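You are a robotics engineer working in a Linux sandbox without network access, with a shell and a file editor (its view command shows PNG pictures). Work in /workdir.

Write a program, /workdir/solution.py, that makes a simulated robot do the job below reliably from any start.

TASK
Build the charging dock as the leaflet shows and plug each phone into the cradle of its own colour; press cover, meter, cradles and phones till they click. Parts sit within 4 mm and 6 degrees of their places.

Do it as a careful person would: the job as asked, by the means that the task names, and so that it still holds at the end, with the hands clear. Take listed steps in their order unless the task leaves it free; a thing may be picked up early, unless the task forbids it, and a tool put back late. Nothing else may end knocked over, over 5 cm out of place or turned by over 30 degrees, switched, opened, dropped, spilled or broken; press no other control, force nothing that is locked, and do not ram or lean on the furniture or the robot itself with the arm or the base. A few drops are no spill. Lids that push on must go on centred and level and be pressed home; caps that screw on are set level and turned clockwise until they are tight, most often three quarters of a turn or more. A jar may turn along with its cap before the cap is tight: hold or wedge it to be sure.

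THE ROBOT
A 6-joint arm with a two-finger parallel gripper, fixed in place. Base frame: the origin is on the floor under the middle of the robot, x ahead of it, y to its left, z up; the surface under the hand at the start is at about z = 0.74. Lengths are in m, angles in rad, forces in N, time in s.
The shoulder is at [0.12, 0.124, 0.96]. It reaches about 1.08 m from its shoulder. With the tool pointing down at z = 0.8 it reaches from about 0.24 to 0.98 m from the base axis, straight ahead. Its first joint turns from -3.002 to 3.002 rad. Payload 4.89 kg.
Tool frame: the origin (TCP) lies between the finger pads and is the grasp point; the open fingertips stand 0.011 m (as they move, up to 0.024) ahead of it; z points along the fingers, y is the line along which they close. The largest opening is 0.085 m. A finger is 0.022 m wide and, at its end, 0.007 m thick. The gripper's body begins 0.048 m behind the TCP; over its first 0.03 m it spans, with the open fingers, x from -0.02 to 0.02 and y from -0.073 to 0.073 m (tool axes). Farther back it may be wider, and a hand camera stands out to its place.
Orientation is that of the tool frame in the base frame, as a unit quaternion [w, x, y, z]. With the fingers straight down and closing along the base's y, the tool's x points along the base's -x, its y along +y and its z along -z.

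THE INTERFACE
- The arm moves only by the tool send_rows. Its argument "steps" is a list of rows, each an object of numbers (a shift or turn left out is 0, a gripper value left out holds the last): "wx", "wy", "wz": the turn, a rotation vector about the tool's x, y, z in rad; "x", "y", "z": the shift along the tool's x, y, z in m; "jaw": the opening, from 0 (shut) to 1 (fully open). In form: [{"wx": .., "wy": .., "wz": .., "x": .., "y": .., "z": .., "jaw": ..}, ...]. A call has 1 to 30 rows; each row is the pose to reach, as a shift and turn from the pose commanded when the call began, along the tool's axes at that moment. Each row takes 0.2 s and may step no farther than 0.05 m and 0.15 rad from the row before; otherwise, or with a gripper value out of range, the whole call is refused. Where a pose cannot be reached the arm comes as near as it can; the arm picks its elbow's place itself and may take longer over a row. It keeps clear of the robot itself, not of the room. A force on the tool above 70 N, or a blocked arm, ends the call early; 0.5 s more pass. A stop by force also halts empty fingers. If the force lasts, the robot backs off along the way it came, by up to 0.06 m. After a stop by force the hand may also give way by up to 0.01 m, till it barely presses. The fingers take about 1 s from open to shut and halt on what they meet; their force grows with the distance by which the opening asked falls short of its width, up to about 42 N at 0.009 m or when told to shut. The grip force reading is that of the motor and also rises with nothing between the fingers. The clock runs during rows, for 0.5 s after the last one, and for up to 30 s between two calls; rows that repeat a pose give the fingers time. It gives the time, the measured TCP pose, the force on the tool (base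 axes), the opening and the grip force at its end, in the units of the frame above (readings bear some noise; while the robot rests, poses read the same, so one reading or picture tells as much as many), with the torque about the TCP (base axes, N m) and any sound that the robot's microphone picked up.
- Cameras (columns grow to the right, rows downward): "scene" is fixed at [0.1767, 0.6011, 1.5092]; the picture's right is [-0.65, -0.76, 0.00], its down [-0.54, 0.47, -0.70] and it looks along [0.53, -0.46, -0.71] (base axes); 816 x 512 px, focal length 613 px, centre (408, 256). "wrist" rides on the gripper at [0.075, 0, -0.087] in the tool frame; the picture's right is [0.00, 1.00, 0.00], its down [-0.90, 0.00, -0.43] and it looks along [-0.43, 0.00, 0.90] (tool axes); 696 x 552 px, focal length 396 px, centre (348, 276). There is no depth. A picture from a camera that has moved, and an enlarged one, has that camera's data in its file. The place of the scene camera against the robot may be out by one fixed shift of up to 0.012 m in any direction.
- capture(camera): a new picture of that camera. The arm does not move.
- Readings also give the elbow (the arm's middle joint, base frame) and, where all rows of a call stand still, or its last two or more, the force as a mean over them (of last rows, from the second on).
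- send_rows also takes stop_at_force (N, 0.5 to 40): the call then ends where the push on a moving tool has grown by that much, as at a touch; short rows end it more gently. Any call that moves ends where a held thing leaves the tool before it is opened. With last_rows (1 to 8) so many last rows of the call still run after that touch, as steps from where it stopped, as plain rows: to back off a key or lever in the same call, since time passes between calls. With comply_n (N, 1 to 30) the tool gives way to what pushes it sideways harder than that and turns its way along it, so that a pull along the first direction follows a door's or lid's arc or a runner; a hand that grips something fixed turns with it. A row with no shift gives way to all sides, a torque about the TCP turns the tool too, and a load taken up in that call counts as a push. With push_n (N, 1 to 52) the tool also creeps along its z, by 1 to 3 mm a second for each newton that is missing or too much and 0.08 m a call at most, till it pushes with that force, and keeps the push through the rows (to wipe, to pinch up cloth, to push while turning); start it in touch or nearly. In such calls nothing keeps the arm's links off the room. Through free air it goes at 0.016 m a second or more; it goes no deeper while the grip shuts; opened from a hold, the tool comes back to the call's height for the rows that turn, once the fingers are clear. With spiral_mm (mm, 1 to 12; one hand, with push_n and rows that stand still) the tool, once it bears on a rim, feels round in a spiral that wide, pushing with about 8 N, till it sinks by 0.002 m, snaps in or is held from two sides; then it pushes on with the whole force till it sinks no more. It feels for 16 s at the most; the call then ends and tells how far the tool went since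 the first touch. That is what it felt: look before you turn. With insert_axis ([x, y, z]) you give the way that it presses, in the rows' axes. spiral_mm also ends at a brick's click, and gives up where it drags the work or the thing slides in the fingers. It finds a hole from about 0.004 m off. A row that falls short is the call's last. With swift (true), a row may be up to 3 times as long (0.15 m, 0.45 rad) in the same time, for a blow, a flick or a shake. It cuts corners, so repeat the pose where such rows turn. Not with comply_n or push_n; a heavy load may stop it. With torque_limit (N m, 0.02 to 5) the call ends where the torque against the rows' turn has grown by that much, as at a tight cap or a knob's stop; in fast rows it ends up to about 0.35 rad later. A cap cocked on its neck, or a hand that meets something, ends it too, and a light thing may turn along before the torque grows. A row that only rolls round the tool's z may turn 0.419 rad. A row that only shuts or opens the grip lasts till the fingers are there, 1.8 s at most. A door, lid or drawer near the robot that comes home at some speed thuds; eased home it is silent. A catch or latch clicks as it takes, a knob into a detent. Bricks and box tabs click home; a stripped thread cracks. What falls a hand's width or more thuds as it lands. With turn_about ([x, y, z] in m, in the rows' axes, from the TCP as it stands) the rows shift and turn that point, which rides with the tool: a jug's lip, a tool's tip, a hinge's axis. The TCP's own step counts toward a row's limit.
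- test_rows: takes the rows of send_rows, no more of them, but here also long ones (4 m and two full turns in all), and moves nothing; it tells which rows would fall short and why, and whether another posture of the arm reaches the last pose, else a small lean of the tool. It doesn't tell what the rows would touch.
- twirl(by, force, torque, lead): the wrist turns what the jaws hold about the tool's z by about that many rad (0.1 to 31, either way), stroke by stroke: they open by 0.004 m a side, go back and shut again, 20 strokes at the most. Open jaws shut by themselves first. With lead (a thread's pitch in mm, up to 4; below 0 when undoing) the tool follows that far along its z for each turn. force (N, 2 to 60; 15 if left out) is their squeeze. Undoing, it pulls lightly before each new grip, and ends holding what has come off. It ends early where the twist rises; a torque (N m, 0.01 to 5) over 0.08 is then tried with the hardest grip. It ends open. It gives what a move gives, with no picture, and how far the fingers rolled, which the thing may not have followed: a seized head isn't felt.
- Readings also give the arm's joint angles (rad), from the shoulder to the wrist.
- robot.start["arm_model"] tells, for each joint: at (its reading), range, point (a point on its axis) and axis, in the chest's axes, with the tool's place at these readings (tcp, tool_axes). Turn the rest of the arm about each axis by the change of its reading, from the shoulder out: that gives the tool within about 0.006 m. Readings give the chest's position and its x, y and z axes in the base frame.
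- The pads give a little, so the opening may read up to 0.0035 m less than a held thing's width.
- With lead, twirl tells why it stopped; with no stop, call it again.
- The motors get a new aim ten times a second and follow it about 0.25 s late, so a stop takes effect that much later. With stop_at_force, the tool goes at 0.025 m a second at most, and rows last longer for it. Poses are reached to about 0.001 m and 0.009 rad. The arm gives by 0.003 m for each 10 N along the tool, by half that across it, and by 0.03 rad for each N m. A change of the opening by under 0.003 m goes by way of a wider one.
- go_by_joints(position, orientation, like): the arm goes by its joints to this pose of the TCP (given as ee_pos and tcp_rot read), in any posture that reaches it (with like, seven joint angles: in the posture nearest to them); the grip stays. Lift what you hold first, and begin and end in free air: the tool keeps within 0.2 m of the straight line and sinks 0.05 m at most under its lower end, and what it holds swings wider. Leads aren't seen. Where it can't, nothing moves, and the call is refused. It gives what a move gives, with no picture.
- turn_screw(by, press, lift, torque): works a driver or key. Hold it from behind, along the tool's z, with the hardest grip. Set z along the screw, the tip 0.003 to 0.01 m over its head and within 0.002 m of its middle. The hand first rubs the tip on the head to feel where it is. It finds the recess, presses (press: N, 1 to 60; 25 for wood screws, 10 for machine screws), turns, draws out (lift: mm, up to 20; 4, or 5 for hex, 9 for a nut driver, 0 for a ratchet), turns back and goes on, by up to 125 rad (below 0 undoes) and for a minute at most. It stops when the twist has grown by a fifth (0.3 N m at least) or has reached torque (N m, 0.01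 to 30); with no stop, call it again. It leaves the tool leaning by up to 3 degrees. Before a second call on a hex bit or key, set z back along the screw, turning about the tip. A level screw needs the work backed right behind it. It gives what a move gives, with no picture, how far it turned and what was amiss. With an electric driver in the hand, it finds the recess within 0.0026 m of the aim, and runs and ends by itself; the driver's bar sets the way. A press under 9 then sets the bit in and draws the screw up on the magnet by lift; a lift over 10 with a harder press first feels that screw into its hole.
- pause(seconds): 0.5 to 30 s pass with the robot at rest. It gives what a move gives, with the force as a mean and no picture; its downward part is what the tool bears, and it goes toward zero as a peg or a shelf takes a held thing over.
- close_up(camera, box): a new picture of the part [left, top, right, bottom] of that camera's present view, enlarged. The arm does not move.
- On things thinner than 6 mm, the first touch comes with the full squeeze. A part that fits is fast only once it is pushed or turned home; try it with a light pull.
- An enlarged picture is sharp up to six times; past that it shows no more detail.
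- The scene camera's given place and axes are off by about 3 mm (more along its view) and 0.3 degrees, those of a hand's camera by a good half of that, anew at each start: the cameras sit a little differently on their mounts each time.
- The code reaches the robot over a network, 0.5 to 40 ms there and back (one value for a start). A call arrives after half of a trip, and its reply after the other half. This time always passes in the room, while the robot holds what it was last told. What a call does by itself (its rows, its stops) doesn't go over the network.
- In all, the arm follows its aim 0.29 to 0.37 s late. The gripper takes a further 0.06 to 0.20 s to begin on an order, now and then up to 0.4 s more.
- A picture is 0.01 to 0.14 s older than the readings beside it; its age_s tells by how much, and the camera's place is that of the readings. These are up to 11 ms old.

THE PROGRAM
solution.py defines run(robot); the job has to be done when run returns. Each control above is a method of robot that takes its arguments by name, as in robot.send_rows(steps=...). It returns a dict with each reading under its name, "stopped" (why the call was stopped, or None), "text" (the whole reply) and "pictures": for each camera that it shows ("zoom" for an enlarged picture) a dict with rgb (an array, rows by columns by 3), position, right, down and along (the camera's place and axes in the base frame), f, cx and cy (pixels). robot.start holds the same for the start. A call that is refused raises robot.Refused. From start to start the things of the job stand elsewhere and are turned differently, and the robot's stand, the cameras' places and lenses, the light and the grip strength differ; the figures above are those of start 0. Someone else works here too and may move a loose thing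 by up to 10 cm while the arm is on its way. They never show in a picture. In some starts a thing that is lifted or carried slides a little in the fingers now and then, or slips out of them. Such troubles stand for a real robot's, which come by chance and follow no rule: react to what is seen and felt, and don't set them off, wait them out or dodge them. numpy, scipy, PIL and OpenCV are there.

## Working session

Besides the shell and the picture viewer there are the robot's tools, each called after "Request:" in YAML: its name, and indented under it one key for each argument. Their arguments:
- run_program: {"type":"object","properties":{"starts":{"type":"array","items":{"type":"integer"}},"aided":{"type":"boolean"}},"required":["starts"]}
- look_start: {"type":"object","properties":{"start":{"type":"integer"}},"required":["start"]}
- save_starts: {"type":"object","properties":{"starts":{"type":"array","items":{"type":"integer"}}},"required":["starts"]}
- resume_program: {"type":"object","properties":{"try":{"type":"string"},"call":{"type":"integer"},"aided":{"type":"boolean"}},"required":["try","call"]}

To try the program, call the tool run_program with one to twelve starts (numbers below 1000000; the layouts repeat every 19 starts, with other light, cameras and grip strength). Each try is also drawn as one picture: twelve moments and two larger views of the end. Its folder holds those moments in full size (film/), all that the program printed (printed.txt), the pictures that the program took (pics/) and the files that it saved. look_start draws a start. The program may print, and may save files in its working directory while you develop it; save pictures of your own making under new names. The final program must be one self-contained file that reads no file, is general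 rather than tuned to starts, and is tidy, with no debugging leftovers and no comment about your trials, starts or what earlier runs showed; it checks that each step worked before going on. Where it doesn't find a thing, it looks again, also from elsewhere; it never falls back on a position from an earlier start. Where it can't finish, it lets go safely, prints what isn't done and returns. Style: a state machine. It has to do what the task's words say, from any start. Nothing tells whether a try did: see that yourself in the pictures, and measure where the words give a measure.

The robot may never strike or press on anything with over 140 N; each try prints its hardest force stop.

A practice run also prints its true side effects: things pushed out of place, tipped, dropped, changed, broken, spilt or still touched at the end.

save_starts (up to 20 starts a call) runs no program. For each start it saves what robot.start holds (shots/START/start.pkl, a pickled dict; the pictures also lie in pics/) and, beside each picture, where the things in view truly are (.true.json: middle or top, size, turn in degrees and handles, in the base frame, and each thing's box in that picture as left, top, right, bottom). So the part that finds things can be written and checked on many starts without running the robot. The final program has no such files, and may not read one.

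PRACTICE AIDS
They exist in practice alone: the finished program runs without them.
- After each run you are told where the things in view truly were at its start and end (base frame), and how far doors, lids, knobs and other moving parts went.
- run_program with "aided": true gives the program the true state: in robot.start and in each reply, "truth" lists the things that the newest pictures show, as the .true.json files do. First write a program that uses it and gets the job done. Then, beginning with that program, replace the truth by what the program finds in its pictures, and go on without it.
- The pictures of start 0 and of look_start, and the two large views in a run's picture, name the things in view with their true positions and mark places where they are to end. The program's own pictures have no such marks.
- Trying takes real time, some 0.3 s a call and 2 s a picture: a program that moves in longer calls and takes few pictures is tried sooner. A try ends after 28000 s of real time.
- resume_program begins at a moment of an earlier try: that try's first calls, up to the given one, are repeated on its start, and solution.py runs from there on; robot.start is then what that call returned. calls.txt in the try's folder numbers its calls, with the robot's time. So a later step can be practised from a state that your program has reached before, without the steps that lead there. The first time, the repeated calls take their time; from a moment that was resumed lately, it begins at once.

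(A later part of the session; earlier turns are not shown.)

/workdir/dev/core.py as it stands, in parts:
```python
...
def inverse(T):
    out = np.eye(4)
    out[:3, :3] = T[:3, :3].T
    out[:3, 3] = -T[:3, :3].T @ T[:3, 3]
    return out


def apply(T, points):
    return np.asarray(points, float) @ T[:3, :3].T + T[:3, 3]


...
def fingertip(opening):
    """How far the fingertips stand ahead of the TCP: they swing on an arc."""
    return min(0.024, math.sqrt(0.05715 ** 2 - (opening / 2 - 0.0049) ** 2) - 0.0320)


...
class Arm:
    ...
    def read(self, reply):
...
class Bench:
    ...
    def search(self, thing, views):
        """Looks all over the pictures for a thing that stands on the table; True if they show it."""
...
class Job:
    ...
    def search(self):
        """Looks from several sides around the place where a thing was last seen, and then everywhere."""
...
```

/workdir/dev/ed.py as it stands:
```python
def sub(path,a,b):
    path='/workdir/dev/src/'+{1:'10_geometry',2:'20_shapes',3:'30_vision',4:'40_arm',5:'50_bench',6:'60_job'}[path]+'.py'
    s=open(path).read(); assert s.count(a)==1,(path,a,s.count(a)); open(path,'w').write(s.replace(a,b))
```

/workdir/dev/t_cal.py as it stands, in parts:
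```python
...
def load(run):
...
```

```bash
cd /workdir/dev; OMP_NUM_THREADS=1 python sheet.py 038_start19 103 105 107 109; sed -n 1,60p src/30_vision.py
```

```text
# ---------------------------------------------------------------- seeing

TABLE_Z = 0.741
CAMERA_LEAN = math.atan2(75, 157)
MOUNT = pose((0.07508, 0, -0.08724), (0, -CAMERA_LEAN, 0)) @ pose(turn=(0, 0, math.pi / 2))


def fingertip(opening):
    """How far the fingertips stand ahead of the TCP: they swing on an arc."""
    return min(0.024, math.sqrt(0.05715 ** 2 - (opening / 2 - 0.0049) ** 2) - 0.0320)


def hand_boxes(tool, opening):
    """The gripper with its camera, fingers first."""
    tip, pad = fingertip(opening), opening / 2
    boxes = []
    for s in (1, -1):
        boxes += [Box(tool, (-0.011, s * pad, tip - 0.007), (0.011, s * (pad + 0.007), tip)),
                  Box(tool, (-0.011, s * pad, tip - 0.042), (0.011, s * (pad + 0.014), tip - 0.007)),
                  Box(tool, (-0.018, s * pad, tip - 0.060), (0.018, s * (pad + 0.031), tip - 0.041)),
                  Box(tool, (-0.018, s * 0.010, tip - 0.078), (0.018, s * (0.054 + 0.45 * pad), tip - 0.060))]
    return boxes + [Box(tool, (-0.020, -0.068, -0.095), (0.020, 0.068, -0.054)),
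                    Box(tool, (-0.038, -0.038, -0.200), (0.038, 0.038, -0.090)),
                    Box(tool, (-0.054, -0.019, -0.120), (-0.030, 0.019, -0.078)),
                    Box(tool, (0.060, -0.014, -0.120), (0.097, 0.014, -0.078))]


# The hues (degrees) of the coloured tones.
HUES = {"red": (-25, 15), "orange": (5, 42), "yellow": (33, 70), "olive": (50, 85),
        "green": (105, 170), "blue": (200, 242), "purple": (250, 305)}


def white_of(views):
    """The colour in which the camera shows light, neutral things."""
    pixels = np.vstack([view.rgb[::4, ::4].reshape(-1, 3) for view in views])
    most, least = pixels.max(1), pixels.min(1)
    neutral = (most - least < 0.22 * most) & (most < 250)
    white = np.median(pixels[neutral & (most >= np.median(most[neutral]))], axis=0)
    return white / white.mean() * np.percentile(most, 90)


class View:
    """A picture with the place of its camera.

    Of a held thing there may be several layers, taken over different ground; only edges that all of them have count.
    """

    def __init__(self, picture, camera, blinds=(), white=(200, 200, 200)):
        self.rgb = picture["rgb"].astype(np.float32)
        self.layers = [self.rgb]
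        self.white = white
        self.focal = picture["f"]
        self.centre = np.array([picture["cx"], picture["cy"]]) - 0.5
        self.camera = camera
        self.blinds = list(blinds)

    @property
    def eye(self):
```

View /tmp/s.png

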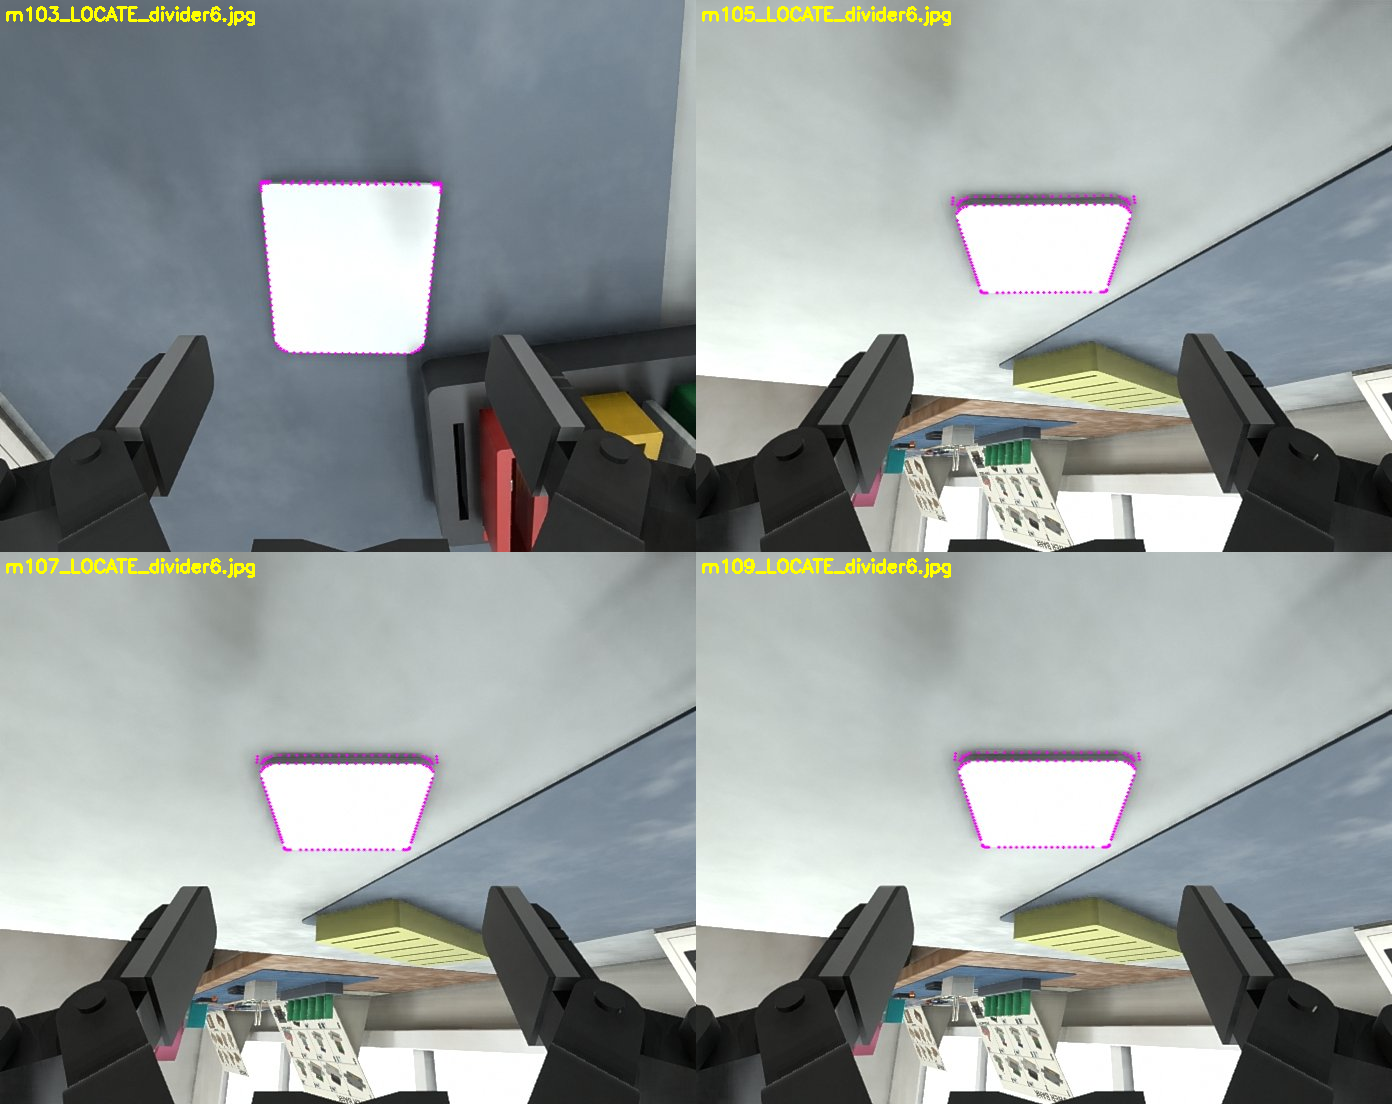

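```bash
cd /workdir/dev; cat t_log.py; cat rep.py | head -40; cat > t_g.py <<'E'
import pickle,sys,glob,re,numpy as np
from core import *
np.set_printoptions(suppress=True,precision=1,linewidth=170)
for d in sorted(glob.glob(f'../runs/{sys.argv[1]}_start*')):
    L=open(d+'/log.txt').read().split('\n')
    for i,l in enumerate(L):
        m=re.match(r'\[(\d+) t=\d+\] GRASP',l)
        if not m: continue
        g=next(x for x in L[i::-1] if x.startswith('  grip w'))
        if 'w 4 ' in g or abs(float(g.split('up [')[1].split(']')[0].split()[2]))>50: continue
        res=[x for x in L[i+1:i+12]]
        out=[]
        for x in res:
            if x.startswith('['): 
                out.append(x.split('] ')[1].split()[0]); n=int(x[1:].split()[0]); break
            if x.startswith('  grip'): out.append(x.strip())
        print(d[8:],m.group(1),g.strip()[5:],'|',out[0],out[-1])
E
OMP_NUM_THREADS=1 python t_g.py 038 | cut -c1-200
```

```text
import re,glob,sys
for f in sorted(glob.glob(f'/workdir/runs/{sys.argv[1]}*/log.txt')):
    print('==',f.split('/')[-2]); out=None
    for l in open(f):
        l=l.strip()
        if l.startswith('DROPPED'): out=' '.join(l.split()[1:3])+':'
        if out is None: continue
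        if m:=re.match(r'\[(\d+) t=\d+\] (\w+) ?(.*)',l):
            if m[2] in('AIM','INSERT','PRESS','CARRY','GRASP','CHECK','PUSH'): out+=m[2][0].lower() if m[2]!='CHECK' else 'K'
            else: out+=' '+m[2][:3]+(m[1] if m[2] in('SEARCH',) else '')
        elif l.startswith('rummage'): out+='('+re.sub(r'\s+',' ',re.sub(r'\.\d*','',l[l.find('True') if 'True' in l else l.find('False'):]).replace('True',''))+')'
        elif l.startswith('recover') and 'True' in l: out+='(rec '+l.split('True')[1].split('[')[0].strip()+')'
        elif l.startswith('fit') and out.endswith('LOC'): out+='%s/%s'%(l.split()[1],l.split()[-5][1:])
        elif l.startswith('grip w') and 'askew' in l: out+='*'
        elif "robot's body" in l: out+='!'
        elif l.startswith('RESULT'): print(out[:int(sys.argv[2]) if len(sys.argv)>2 else 420],'->','done' if ' done ' in l else 'FAILED'); out=None
    if out: print(out[:420])
import pickle,glob,os
from core import *
np.set_printoptions(suppress=True,linewidth=170,precision=1)
def stream(f):
    if not os.path.exists(f): return
    with open(f,'rb') as h:
        while 1:
            try: yield pickle.load(h)
            except EOFError: return
def mkbox(p): return Box(p[0],-p[1],p[1])
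@lru_cache
def picmap(run):
    calls=[int(l.split()[0]) for l in open(run+'/calls.txt') if 'capture' in l or 'close_up' in l]
    pics=sorted(glob.glob(run+'/pics/*.png'),key=lambda p:int(os.path.basename(p).split('_')[0]))[2:]
    return dict(zip(calls[::-1],pics[::-1]))
def img(run,n): return cv2.imread(picmap(run)[n])[...,::-1]
def mkview(run,d):
    v=View(dict(rgb=img(run,d['nums'][0]),f=d['focal'],cx=d['centre'][0]+.5,cy=d['centre'][1]+.5),d['camera'],[mkbox(b) for b in d['blinds']],d['white'])
    v.layers+=[img(run,n).astype(np.float32) for n in d['nums'][1:]]
    return v
def mkbench(m,K=None):
    b=Bench(K); N={t.name:t for t in b.things}; b.table=m['table']; b.sites=m.get('sites',{})
    for n,(h,l) in m['things'].items(): N[n].holder,N[n].local=N.get(h),l
    return b,N
def measures(pat,sel):
    for run in sorted(glob.glob(f'/workdir/runs/{pat}')):
        for m in stream(run+'/measures.pkl'):
            if sel(m): m['run']=run; yield m
def truth(run): return dict(stream(run+'/truth.pkl'))
def draw(view,edges,frame,bl=()):
    im=np.clip(view.rgb,0,255).astype(np.uint8).copy()
    for u in view.outline(edges,frame,bl)[1]: cv2.circle(im,(int(u[0]*16),int(u[1]*16)),14,(255,0,255),-1,cv2.LINE_AA,4)
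    return im
038_start19 221 w 80 yaw 80 roll 0.00 pitch -0.00 at [470.9 164.9 741.7] up [-100. -0.1 0.2] askew | grip 80.0 F 20.9 [-0.5 0.1 2.5] PARK
038_start19 232 w 70 yaw 35 roll -0.00 pitch -0.65 at [506.6 21. 741.6] up [-100. 0.1 -0.1] | grip 69.9 F 20.2 [-1.2 -1.4 5. ] CARRY
038_start19 252 w 70 yaw 53 roll -0.00 pitch -0.65 at [460.7 -3.2 741.5] up [-100. 0.2 -0.2] | grip 70.3 F 20.4 [-0.8 -1. 2.5] CARRY
038_start19 342 w 70 yaw -115 roll 0.01 pitch 0.93 at [566.3 -83.8 743. ] up [100. -1.3 -0.6] | grip 0.0 F 15.7 [-5.6 0. 12.9] LOCATE
038_start19 350 w 70 yaw -115 roll 0.01 pitch 0.93 at [566.2 -80.6 743.1] up [100. -1.2 -0.9] | grip 4.2 F 7.9 [-8.3 -3.2 24. ] SURVEY
038_start19 368 w 80 yaw -26 roll 0.01 pitch -0.02 at [565.9 -78.8 742.6] up [100. -2.2 -0.8] askew | grip 79.9 F 20.8 [0. 2.1 5.2] PARK
038_start19 379 w 70 yaw 109 roll -0.00 pitch -0.65 at [554.1 20.1 741.7] up [100. -0. -0.3] | grip 70.0 F 20.6 [-0.1 -1.8 4.9] CARRY
038_start19 508 w 70 yaw 75 roll 0.00 pitch -0.00 at [747.5 166.8 743.4] up [100. -0. 0.1] askew | grip 70.2 F 20.7 [-2.3 -0.3 11.7] PARK
038_start19 519 w 70 yaw -60 roll -0.00 pitch -0.65 at [518.9 77.9 741.4] up [100. -0.4 -0.3] | grip 42.0 F 14.9 [-3.8 3.8 20.5] SURVEY
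038_start19 536 w 70 yaw -60 roll -0.00 pitch -0.66 at [518.9 78.1 741.3] up [100. -0.2 -0.6] | grip 0.0 F 13.6 [-4.2 3.5 22.8] LOCATE
038_start19 543 w 70 yaw -60 roll -0.00 pitch -0.65 at [518.6 78. 741.8] up [100. -0.3 -0.1] | grip 0.0 F 17.0 [-5. 4.5 22.7] LOCATE
038_start19 550 w 70 yaw -60 roll -0.00 pitch -0.66 at [518.6 78. 741.8] up [100. -0.3 -0.5] | grip 0.0 F 14.8 [-2.5 2.5 14.3] FINISH
038_start21 304 w 80 yaw -69 roll 0.00 pitch -0.00 at [575.6 115.6 743.3] up [-100. -0.2 0.1] askew | grip 80.0 F 29.0 [-0.3 0.1 2.6] PARK
038_start21 316 w 70 yaw 157 roll -0.01 pitch -0.62 at [488.7 405.8 744. ] up [-100. 1.3 2.7] | grip 0.2 F 23.5 [-0.9 -5.6 10.9] SURVEY
038_start21 336 w 70 yaw 150 roll -0.02 pitch -0.63 at [478.8 399.1 743.3] up [-100. 1.6 2.1] | grip 0.1 F 22.7 [-0.8 -5.4 12.9] LOCATE
038_start21 344 w 70 yaw 149 roll -0.02 pitch -0.63 at [476.7 398.6 743.8] up [-100. 1.4 2. ] | grip 0.0 F 22.7 [-3.1 -9.8 25.8] LOCATE
038_start21 351 w 70 yaw 149 roll -0.02 pitch -0.63 at [476.6 398.5 743.9] up [-100. 1.7 2. ] | grip 0.0 F 24.0 [-2.4 -6.3 12.6] LOCATE
038_start21 379 w 80 yaw -69 roll 0.00 pitch -0.00 at [553.4 109.8 743.7] up [-100. -0.3 0.2] askew | grip 79.9 F 28.4 [-0.6 0. 2.8] PARK
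038_start21 390 w 70 yaw -114 roll -0.00 pitch -0.65 at [758.4 -29.2 743.3] up [-100. 0.4 -0.5] | grip 70.2 F 28.5 [-1.6 3.7 10.4] CARRY
038_start21 486 w 70 yaw -33 roll -0.08 pitch -0.24 at [395.4 -33.2 754.6] up [96.8 7.4 24. ] askew | grip 84.6 F 0.0 [-0.1 -0.4 -0.1] LOCATE
038_start21 507 w 70 yaw -122 roll -0.00 pitch -0.65 at [376.1 20.1 740.8] up [100. -0. -0.5] | grip 0.0 F 23.6 [ 0.1 4.4 28. ] SURVEY
038_start21 526 w 70 yaw -122 roll -0.00 pitch -0.65 at [376.1 20.3 740.9] up [100. -0.4 -0.5] | grip 0.0 F 23.5 [ 0.3 3.9 20.6] LOCATE
038_start21 534 w 70 yaw -122 roll -0.00 pitch -0.66 at [375.8 20.3 741.1] up [100. -0.3 -0.6] | grip 0.0 F 23.5 [ 0.5 2.7 19.2] LOCATE
038_start21 542 w 70 yaw -123 roll -0.00 pitch -0.66 at [376.5 17.8 741. ] up [100. -0. -0.7] | grip 0.0 F 20.9 [-0.6 3.7 17.8] LOCATE
038_start21 570 w 80 yaw -91 roll -0.00 pitch -0.00 at [365. 83.8 741.2] up [100. -0.2 0.1] askew | grip 80.2 F 28.1 [-0.8 -0.1 3.1] PARK
038_start21 581 w 70 yaw 44 roll -0.00 pitch -0.66 at [711.6 -90.1 743.1] up [100. -0.2 -0.8] | grip 1.5 F 4.2 [-6.8 -0.3 21.1] SURVEY
038_start21 612 w 70 yaw 19 roll -0.00 pitch -0.66 at [711.2 -54.4 743.1] up [100. -0.1 -0.6] | grip 0.0 F 21.5 [-8.5 0.1 23. ] LOCATE
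038_start21 633 w 70 yaw -7 roll -0.00 pitch -0.65 at [725.4 -22.7 743. ] up [100. -0.1 -0.5] | grip 36.0 F 8.6 [-4.9 1. 15.7] LOCATE
038_start21 654 w 70 yaw 25 roll 0.01 pitch -0.63 at [752.1 -55.4 743.5] up [100. 0.7 2.4] | grip 70.0 F 28.9 [-3.7 1.8 10. ] CARRY
038_start24 210 w 70 yaw 20 roll -0.00 pitch -0.66 at [ 491.2 -204.6 743.3] up [100. -0.1 -0.6] | grip 69.9 F 37.5 [0.1 0.3 2.4] CARRY
038_start24 300 w 70 yaw -91 roll 0.00 pitch -0.00 at [695.8 -30.5 743.5] up [-100. -0. -0.1] askew | grip 69.9 F 38.6 [-2.3 0.6 7.7] PARK
038_start24 310 w 70 yaw -46 roll -0.00 pitch -0.65 at [377. 150.8 741.1] up [-100. 0.2 -0.4] | grip 70.0 F 33.5 [-2.1 2.9 11.2] CARRY
038_start24 472 w 70 yaw -16 roll 0.00 pitch -0.00 at [810.9 -45. 743.8] up [100. -0.1 0.5] askew | grip 70.3 F 37.3 [ 0.2 -0.7 3.2] PARK
038_start28 213 w 80 yaw 44 roll -0.10 pitch -0.20 at [458.5 371.3 780.8] up [ 99. -9.4 -10.2] askew | grip 80.3 F 35.1 [-0.1 -0.2 0.2] PARK
038_start28 223 w 70 yaw -2 roll 0.00 pitch -0.65 at [575. 99.9 743.4] up [100. 0.2 -0.5] | grip 70.1 F 35.6 [-0.4 -0.3 2.2] CARRY
038_start28 265 w 70 yaw 76 roll -0.00 pitch 0.32 at [532.7 -10.1 768.3] up [94.9 -0. 31.6] askew | grip 69.9 F 35.1 [0.1 0.2 0.2] PARK
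038_start28 275 w 70 yaw 120 roll 0.00 pitch -0.65 at [633.6 67.5 743.4] up [100. 0.3 -0.2] | grip 70.0 F 35.7 [-0.4 -1.5 13.4] CARRY
038_start28 317 w 70 yaw 3 roll -0.00 pitch -0.03 at [398. 5.2 742.1] up [100. -0.1 -2.8] askew | grip 69.8 F 34.6 [-2. 1.4 12.3] PARK
038_start28 327 w 70 yaw -42 roll 0.00 pitch -0.65 at [584.9 128.4 743.5] up [100. 0.1 -0.2] | grip 70.1 F 34.8 [-2.9 1.2 12.5] CARRY
038_start28 371 w 70 yaw -17 roll 0.01 pitch -0.03 at [412.6 82.9 742.6] up [100. 0.6 -2.8] askew | grip 70.2 F 35.7 [-0.7 3.7 9.9] PARK
038_start28 381 w 70 yaw 28 roll 0.00 pitch -0.65 at [578.9 83.7 743.3] up [100. 0.2 -0.3] | grip 70.0 F 33.7 [-2.6 -2.4 14.3] CARRY
038_start28 443 w 80 yaw 82 roll 0.00 pitch -0.00 at [313.3 189.5 741.4] up [100. 0.2 0.2] askew | grip 80.2 F 35.8 [-0.4 -0.1 3.5] PARK
038_start28 454 w 70 yaw 37 roll 0.00 pitch -0.65 at [584.5 78.2 743.5] up [100. 0. -0.3] | grip 70.0 F 35.7 [-1.4 -0.6 4.9] CARRY
038_start28 474 w 70 yaw -37 roll 0.00 pitch -0.00 at [738.9 -0.2 743.4] up [100. -0.1 0.1] askew | grip 70.1 F 35.1 [-3.7 -1.4 11.8] PARK
038_start28 484 w 70 yaw 8 roll -0.00 pitch 0.92 at [655.7 106.3 743.1] up [100. 0. 0.] | grip 69.9 F 36.1 [-0.1 -0. 2.6] CARRY
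038_start28 603 w 70 yaw 79 roll -0.00 pitch -0.65 at [334.9 38.9 741.3] up [-100. 0. -0.2] | grip 85.1 F 0.0 [ 0.1 0.2 -0.1] LOCATE
038_start28 609 w 70 yaw 79 roll 0.00 pitch -0.65 at [335. 38.8 741.4] up [-100. -0. -0.3] | grip 85.1 F 0.0 [-0.1 -0.4 0. ] FINISH
038_start30 262 w 80 yaw -8 roll 0.00 pitch 0.38 at [670.8 334.3 758.2] up [ 92.8 -37.3 0.2] askew | grip 79.9 F 34.7 [ 0. -0.1 0.2] PARK
038_start30 272 w 80 yaw -8 roll 0.00 pitch 0.37 at [673.1 338.6 757.8] up [ 93.2 -36.4 0.1] askew | grip 79.2 F 34.4 [0.4 0.1 1.6] PARK
038_start30 282 w 80 yaw -8 roll -0.00 pitch 0.39 at [672.6 338.7 757.9] up [ 92.6 -37.8 -0.3] askew | grip 79.9 F 34.5 [ 0.1 -0.3 2.1] PARK
038_start30 292 w 70 yaw -53 roll -0.00 pitch -0.66 at [721. 130.5 744.1] up [100. -0.3 -0.7] | grip 70.0 F 34.5 [-1.4 1. 5. ] CARRY
038_start30 335 w 70 yaw -170 roll 0.00 pitch -0.62 at [653.3 -20.6 745. ] up [-100. -0.1 2.6] | grip 69.8 F 34.7 [0.9 0.9 4. ] CARRY
038_start30 477 w 80 yaw -97 roll 0.02 pitch 0.00 at [504.2 -9.6 742.8] up [100. 0.4 -1.9] askew | grip 80.0 F 34.7 [ 0.4 -1.4 4.3] PARK
038_start30 488 w 70 yaw -52 roll -0.00 pitch -0.66 at [721.9 44.1 744.1] up [100. -0.2 -0.7] | grip 70.2 F 34.1 [-2.2 1.3 9.3] CARRY
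038_start30 532 w 70 yaw -64 roll 0.02 pitch -0.67 at [512.4 11.1 742.6] up [100. 2. -1.7] | grip 69.9 F 32.7 [-1.3 4. 12.1] CARRY
038_start36 396 w 70 yaw -50 roll -0.01 pitch -0.01 at [511.2 -3.9 765.9] up [-100. 0.9 -1.4] askew | grip 70.1 F 39.5 [-2.7 1.3 14.1] PARK
038_start36 406 w 70 yaw -4 roll -0.00 pitch -0.66 at [498.8 286.2 743.4] up [-100. 0.2 -0.9] | grip 69.9 F 38.8 [-4.5 0.8 12. ] CARRY
038_start36 624 w 70 yaw 36 roll -0.00 pitch 0.01 at [585.6 344.4 743. ] up [100. 0.2 -1.1] askew | grip 70.0 F 39.2 [-2.2 -0.8 8.4] PARK
038_start36 635 w 70 yaw -99 roll 0.00 pitch -0.66 at [541.2 316.8 742.9] up [100. 0.2 -0.7] | grip 69.9 F 38.5 [-3.5 2. 12.7] CARRY
038_start36 803 w 70 yaw 158 roll 0.36 pitch -0.61 at [590.5 -53. 756.2] up [-94.5 -32.8 1.4] | grip 0.1 F 31.7 [ 0.1 -0.3 1.2] LOCATE
038_start36 824 w 80 yaw -94 roll 0.06 pitch -0.16 at [588.2 -35.7 747.8] up [-98.5 -16. 5.9] askew | grip 58.3 F 39.1 [-9.6 0.6 8.3] SURVEY
038_start36 864 w 80 yaw -90 roll 0.00 pitch 0.00 at [586.1 -37.1 742.4] up [-100. 0.1 0. ] askew | PARK PARK
038_start36 907 w 70 yaw 90 roll 0.00 pitch -0.66 at [598.9 -81.6 746.7] up [-100. -0.3 -0.6] | grip 70.0 F 38.7 [-1.4 -1. 4.9] CARRY
```

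```bash
cd /workdir/dev; cat > t_g2.py <<'E'
import pickle,sys,glob,re,numpy as np
from core import *
np.set_printoptions(suppress=True,precision=1,linewidth=170)
for d in sorted(glob.glob(f'../runs/{sys.argv[1]}_start*')):
    L=open(d+'/log.txt').read().split('\n')
    S=sorted(int(re.search(r'state(\d+)',f)[1]) for f in glob.glob(d+'/state*.pkl'))
    for i,l in enumerate(L):
        m=re.match(r'\[(\d+) t=\d+\] GRASP',l)
        if not m: continue
        g=next(x for x in L[i::-1] if x.startswith('  grip w'))
        if 'askew' in g or 'w 4 ' in g or abs(float(g.split('up [')[1].split(']')[0].split()[2]))>50: continue
        n=[k for k in S if k>int(m[1])]
        if not n: continue
        st=pickle.load(open(d+f'/state{n[0]}.pkl','rb'))
        T=inverse(st['grip']['hold'])
        c=[apply(T,(sx*0.011,0,fingertip(0.07)))*1000 for sx in (1,-1)]
        c=max(c,key=lambda p:-p[0]*np.sign(T[0,3]))
        r=next(x for x in L[i+1:] if x.startswith('  grip'))
        print(d[8:],m[1],st['part'],'corner',c,r.strip())
E
OMP_NUM_THREADS=1 python t_g2.py 038 | cut -c1-200;  OMP_NUM_THREADS=1 python t_g2.py 037 | cut -c1-200
```

```text
038_start19 232 divider 1 corner [  1.8  -0.1 -12.3] grip 69.9 F 20.2 [-1.2 -1.4 5. ]
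038_start19 252 divider 1 corner [  1.7   0.3 -12.1] grip 70.3 F 20.4 [-0.8 -1. 2.5]
038_start19 342 divider 3 corner [-1.7  0.   5.2] grip 0.0 F 15.7 [-5.6 0. 12.9]
038_start19 350 divider 3 corner [-1.7  0.   5.2] grip 4.2 F 7.9 [-8.3 -3.2 24. ]
038_start19 379 divider 3 corner [ -2.2   0.2 -11.6] grip 70.0 F 20.6 [-0.1 -1.8 4.9]
038_start19 519 divider 6 corner [-1.7  0.   7.6] grip 42.0 F 14.9 [-3.8 3.8 20.5]
038_start19 536 divider 6 corner [-1.7  0.   7.6] grip 0.0 F 13.6 [-4.2 3.5 22.8]
038_start19 543 divider 6 corner [-1.7  0.   7.6] grip 0.0 F 17.0 [-5. 4.5 22.7]
038_start21 316 divider 2 corner [ 1.7 -0.   7.6] grip 0.2 F 23.5 [-0.9 -5.6 10.9]
038_start21 336 divider 2 corner [ 1.7 -0.   7.6] grip 0.1 F 22.7 [-0.8 -5.4 12.9]
038_start21 344 divider 2 corner [ 1.7 -0.   7.6] grip 0.0 F 22.7 [-3.1 -9.8 25.8]
038_start21 351 divider 3 corner [ 1.7 -0.   7.6] grip 0.0 F 24.0 [-2.4 -6.3 12.6]
038_start21 390 divider 3 corner [ 2.2  3.2 -9.5] grip 70.2 F 28.5 [-1.6 3.7 10.4]
038_start21 507 divider 5 corner [-1.7  0.   7.6] grip 0.0 F 23.6 [ 0.1 4.4 28. ]
038_start21 526 divider 5 corner [-1.7  0.   7.6] grip 0.0 F 23.5 [ 0.3 3.9 20.6]
038_start21 534 divider 5 corner [-1.7  0.   7.6] grip 0.0 F 23.5 [ 0.5 2.7 19.2]
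038_start21 542 divider 6 corner [-1.7  0.   7.6] grip 0.0 F 20.9 [-0.6 3.7 17.8]
038_start21 581 divider 6 corner [-1.7  0.  -2.4] grip 1.5 F 4.2 [-6.8 -0.3 21.1]
038_start21 612 divider 6 corner [-1.7  0.  -2.4] grip 0.0 F 21.5 [-8.5 0.1 23. ]
038_start21 633 divider 6 corner [-1.7  0.  -2.4] grip 36.0 F 8.6 [-4.9 1. 15.7]
038_start21 654 divider 6 corner [-2.6 -0.5 -2. ] grip 70.0 F 28.9 [-3.7 1.8 10. ]
038_start24 210 divider 1 corner [ -1.7   0.6 -21.4] grip 69.9 F 37.5 [0.1 0.3 2.4]
038_start24 310 divider 3 corner [  1.1   0.6 -11.8] grip 70.0 F 33.5 [-2.1 2.9 11.2]
038_start28 223 divider 1 corner [ -1.6   0.8 -21.5] grip 70.1 F 35.6 [-0.4 -0.3 2.2]
038_start28 275 divider 2 corner [ -1.5  -0.5 -10.2] grip 70.0 F 35.7 [-0.4 -1.5 13.4]
038_start28 327 divider 3 corner [ -1.7  -0.1 -11.7] grip 70.1 F 34.8 [-2.9 1.2 12.5]
038_start28 381 divider 4 corner [ -1.5   0.7 -10.8] grip 70.0 F 33.7 [-2.6 -2.4 14.3]
038_start28 454 divider 5 corner [ -1.5   0.3 -12.2] grip 70.0 F 35.7 [-1.4 -0.6 4.9]
038_start28 484 divider 5 corner [ -1.   -0.4 -35.3] grip 69.9 F 36.1 [-0.1 -0. 2.6]
038_start28 603 divider 6 corner [  1.7  -0.  -12.4] grip 85.1 F 0.0 [ 0.1 0.2 -0.1]
038_start30 292 divider 1 corner [ -2.1  -0.5 -12.5] grip 70.0 F 34.5 [-1.4 1. 5. ]
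038_start30 335 divider 2 corner [ 2.9  1.7 -2.6] grip 69.8 F 34.7 [0.9 0.9 4. ]
038_start30 488 divider 5 corner [ -2.3   4.8 -12.1] grip 70.2 F 34.1 [-2.2 1.3 9.3]
038_start30 532 divider 6 corner [ -2.4   4.5 -41.3] grip 69.9 F 32.7 [-1.3 4. 12.1]
038_start36 406 divider 1 corner [ 1.7  3.5 -9.5] grip 69.9 F 38.8 [-4.5 0.8 12. ]
038_start36 635 divider 3 corner [-1.3 -0.3 -8.9] grip 69.9 F 38.5 [-3.5 2. 12.7]
038_start36 803 divider 5 corner [ 1.7 -0.   7.6] grip 0.1 F 31.7 [ 0.1 -0.3 1.2]
038_start36 907 divider 6 corner [  1.3   2.  -31.3] grip 70.0 F 38.7 [-1.4 -1. 4.9]
037_start19 286 divider 2 corner [ -2.3  -0.2 -21.6] grip 70.0 F 20.8 [-3.2 0.5 10.4]
037_start19 383 divider 4 corner [ -3.2   0.9 -20.9] grip 70.2 F 21.0 [-4. 1.9 9.2]
037_start19 446 divider 5 corner [ -2.4  -0.5 -21.2] grip 69.9 F 20.0 [-0.1 1.6 12.3]
037_start19 499 divider 6 corner [  6.5   0.4 -24.1] grip 70.1 F 20.3 [-0.1 -0. 0.1]
037_start19 584 divider 6 corner [  2.5  -0.4 -21.6] grip 69.9 F 20.5 [-2.5 1.7 9.9]
037_start19 641 divider 6 corner [  2.4  -0.4 -21.7] grip 70.0 F 20.3 [-2.1 0.6 8.1]
037_start19 703 divider 6 corner [  2.2  -0.7 -21.4] grip 70.2 F 20.3 [-2.4 -1.4 10.8]
037_start22 334 divider 4 corner [ -2.    1.3 -21.4] grip 69.9 F 23.0 [-0.5 0.5 4. ]
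037_start25 362 divider 3 corner [  1.6  -0.5 -20.5] grip 70.0 F 24.3 [ 0.2 1. 13.8]
037_start25 416 divider 4 corner [  1.2  -2.  -19.2] grip 70.0 F 23.8 [ 2.2 1. 10.9]
037_start25 468 divider 5 corner [ -1.2   0.5 -23.2] grip 70.0 F 24.7 [-0.1 0.2 2.2]
037_start25 522 divider 6 corner [ -1.6   0.2 -22.1] grip 70.1 F 23.7 [-3. -1.3 14.6]
037_start28 252 divider 3 corner [ -1.6   0.2 -33.6] grip 70.0 F 35.5 [-0.5 -0.2 2.4]
037_start28 306 divider 4 corner [ -1.6  -0.4 -22.1] grip 70.1 F 35.1 [-0.4 0.4 4.7]
037_start31 428 divider 3 corner [ -1.4   0.5 -19.9] grip 69.9 F 19.6 [-2.1 -1.9 12.1]
037_start31 481 divider 4 corner [  1.2   0.6 -21.8] grip 70.0 F 18.9 [-3.8 0.3 13. ]
037_start31 523 divider 5 corner [ -7.7  -0.5 -25. ] grip 69.7 F 19.9 [ 0.1 -0.2 0.1]
037_start31 625 divider 6 corner [ -6.5  -1.2 -44. ] grip 70.0 F 19.7 [ 0.1 -0.2 0.1]
037_start34 241 divider 1 corner [ -2.   -0.4 -31. ] grip 69.9 F 20.4 [-0.4 0.3 2. ]
```

```bash
cd /workdir/dev; cp -r src src_v9; cat > e_tmp.py <<'E'
from ed import sub
sub(5,'''        shifts = np.linspace(-1, 1, 9) * length / 2 if toppled else np.linspace(-1, 1, 5) * max(0, length / 2 - 0.015)
''','''        margin = 0.01 * face.flat if toppled else min(0.015, length / 2)
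        shifts = np.linspace(-1, 1, 9 if toppled else 5) * (length / 2 - margin)
''')
sub(5,'''            x, y, _ = apply(tool, (0, 0, reach - depth / 2)) + shift * along
''','''            contact = (-0.011 * np.sign(pitch), 0, reach) if face.flat else (0, 0, reach - depth / 2)
            x, y, _ = apply(tool, contact) + shift * along
''')
E
python e_tmp.py; cat want.py exp13.py mk.sh; OMP_NUM_THREADS=1 python t_log.py 038 330 | grep -E "==|FAILED"
```

```text
KEEP=('power module','cover','meter','purple cradle','blue cradle','green cradle','yellow cradle','red cradle'); WANT=KEEP+tuple('divider %d'%k for k in range(1,7))
WANT=globals().get('WANT'); KEEP=globals().get('KEEP',())
X={'skip':set(),'dropped':set()}
def _xc(s):
    if s.holding: return State.CARRY
    part=next((p for p in s.bench.parts if p not in s.done and p.name in WANT and p not in X['skip'] and p.base not in X['skip']),None)
    if part is not s.part:
        if s.part and s.part in X['dropped']: dprint('  RESULT',s.part.name,'done' if s.part in s.done else 'FAILED',{k.name:v for k,v in s.visits.items() if k.name in('LOCATE','SEARCH','PARK','ALIGN')})
        s.part,s.visits,s.arm.sounds=part,Counter(),Counter()
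    if part is None: return State.FINISH
    return State.LOCATE if part.known else State.SURVEY
Job.choose=_xc
_fin=Job.finish
def _xf(s):
    if s.part is None: return _fin(s)
    if s.holding: s.set_down()
    if s.holding: return _fin(s)
    X['skip'].add(s.part); return State.CHOOSE
Job.finish=_xf
PATIENCE[State.SURVEY]=1; PATIENCE[State.SEARCH]=4
_car=Job.carry
def _xk(s):
    p=s.part; a=s.arm
    if p in X['dropped'] or p.name in KEEP: return _car(s)
    X['dropped'].add(p); rng=np.random.default_rng(int(abs(p.frame[0,3])*1e6))
    cs=s.bench.route(a.aim,s.tool_over(p.kind.sink+p.kind.hover),*s.shape(a.opening))
    P=[]
    for g in cs: P+=P[-1:]+a.kinematics.line(P[-1] if P else a.aim,g,0.04)
    P=(P+P[-1:]*2)[:30]
    k=int(rng.integers(min(4,len(P)-3),len(P)-2)); P=P[:k+2]
    rows=[dict(zip(("x","y","z","wx","wy","wz"),map(float,twist(inverse(a.aim)@T)))) for T in P]
    for r in rows[k:]: r['jaw']=min(1,(s.grip.width+0.008)/0.085)
    a.read(a.robot.send_rows(steps=rows)); a.aim=a.tool if a.halted else P[-1]
    s.holding=False; dprint('  DROPPED',p.name,k,len(P),s.held()[:3,3]*1000)
    return s.lost()
Job.carry=_xk
cd /workdir/dev; cat src/*.py > core.py; cat core.py dbg.py "$@" > ../solution.py; python -m py_compile ../solution.py
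== 038_start19
divider 6: SEA494( [736 128 743] [100 0 0]) LOCm103/.77*g PAR LOCm105/.63g SUR LOCm107/.47g LOCm109/.58g LOCm111/.50g -> FAILED
== 038_start21
divider 2: SEA289( [538 101 743] [-100 -0 0]) LOCm068/.69*g PAR LOCm070/.46g SUR LOCm072/.59g LOCm074/.49g LOCm076/.66g -> FAILED
divider 5: SEA470( [362 -11 748] [ 98 -8 -13]) LOCm097/.39* LOCm099/.49*g!! LOCm101/.38* SEA492( [354 -13 742] [100 -0 -0 ]) LOCm103/.61g SUR LOCm105/.62g LOCm107/.65g LOCm109/.63g -> FAILED
== 038_start24
divider 5: SEA400(rec divider rack) LOCm086/.53g LOCm087/.50g SUR LOCm088/.45g LOCm089/.50g LOCm090/.43g -> FAILED
divider 6: SEA458( [772 -34 744] [100 -0 1 ]) LOCm092/.77*g PAR LOCm094/.09* SEA479( [870 -10 750] [99 7 11]) LOC* SEA491( [870 -7 743] [100 0 0 ]) LOC* SEA503( [870 -27 744] [100 -0 -0]) LOC* -> FAILED
== 038_start28
divider 6: SEA537!!!!!!!!!!!!!!!(False) SUR LOCm114/.02 SEA589( [342 78 741] [-100 0 -0 ]) LOCm115/.84g!! LOCm117/.75g!! -> FAILED
== 038_start30
divider 3: SEA362( [414 186 780] [ -0 0 -100 ]) LOC SEA374( [414 187 781] [ -0 -0 100 ]) LOCm088/.65 LOC SEA388( [414 186 781] [ -0 0 -100 ]) LOC SEA400( [414 187 781 ] [ -0 0 -100 ]) LOC -> FAILED
== 038_start36
divider 2: SEA435(False) SUR LOCm087/.03 SEA459( [ 541 -115 779 ] [ -1 -0 100 ]) LOCm088/.71 SEA473( [ 586 -132 793] [-20 97 -3]) LOC SEA485(False) -> FAILED
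divider 5: SEA789( [551 -42 757] [-95 -30 3]) LOCm127/.76g LOCm129/.23 LOCm131/.35* LOCm133/.42* LOCm135/.58* LOCm137/.61* LOCm139/.69*g SUR LOCm141/.38*g PAR LOCm143/.02 SEA873(False) -> FAILED
```

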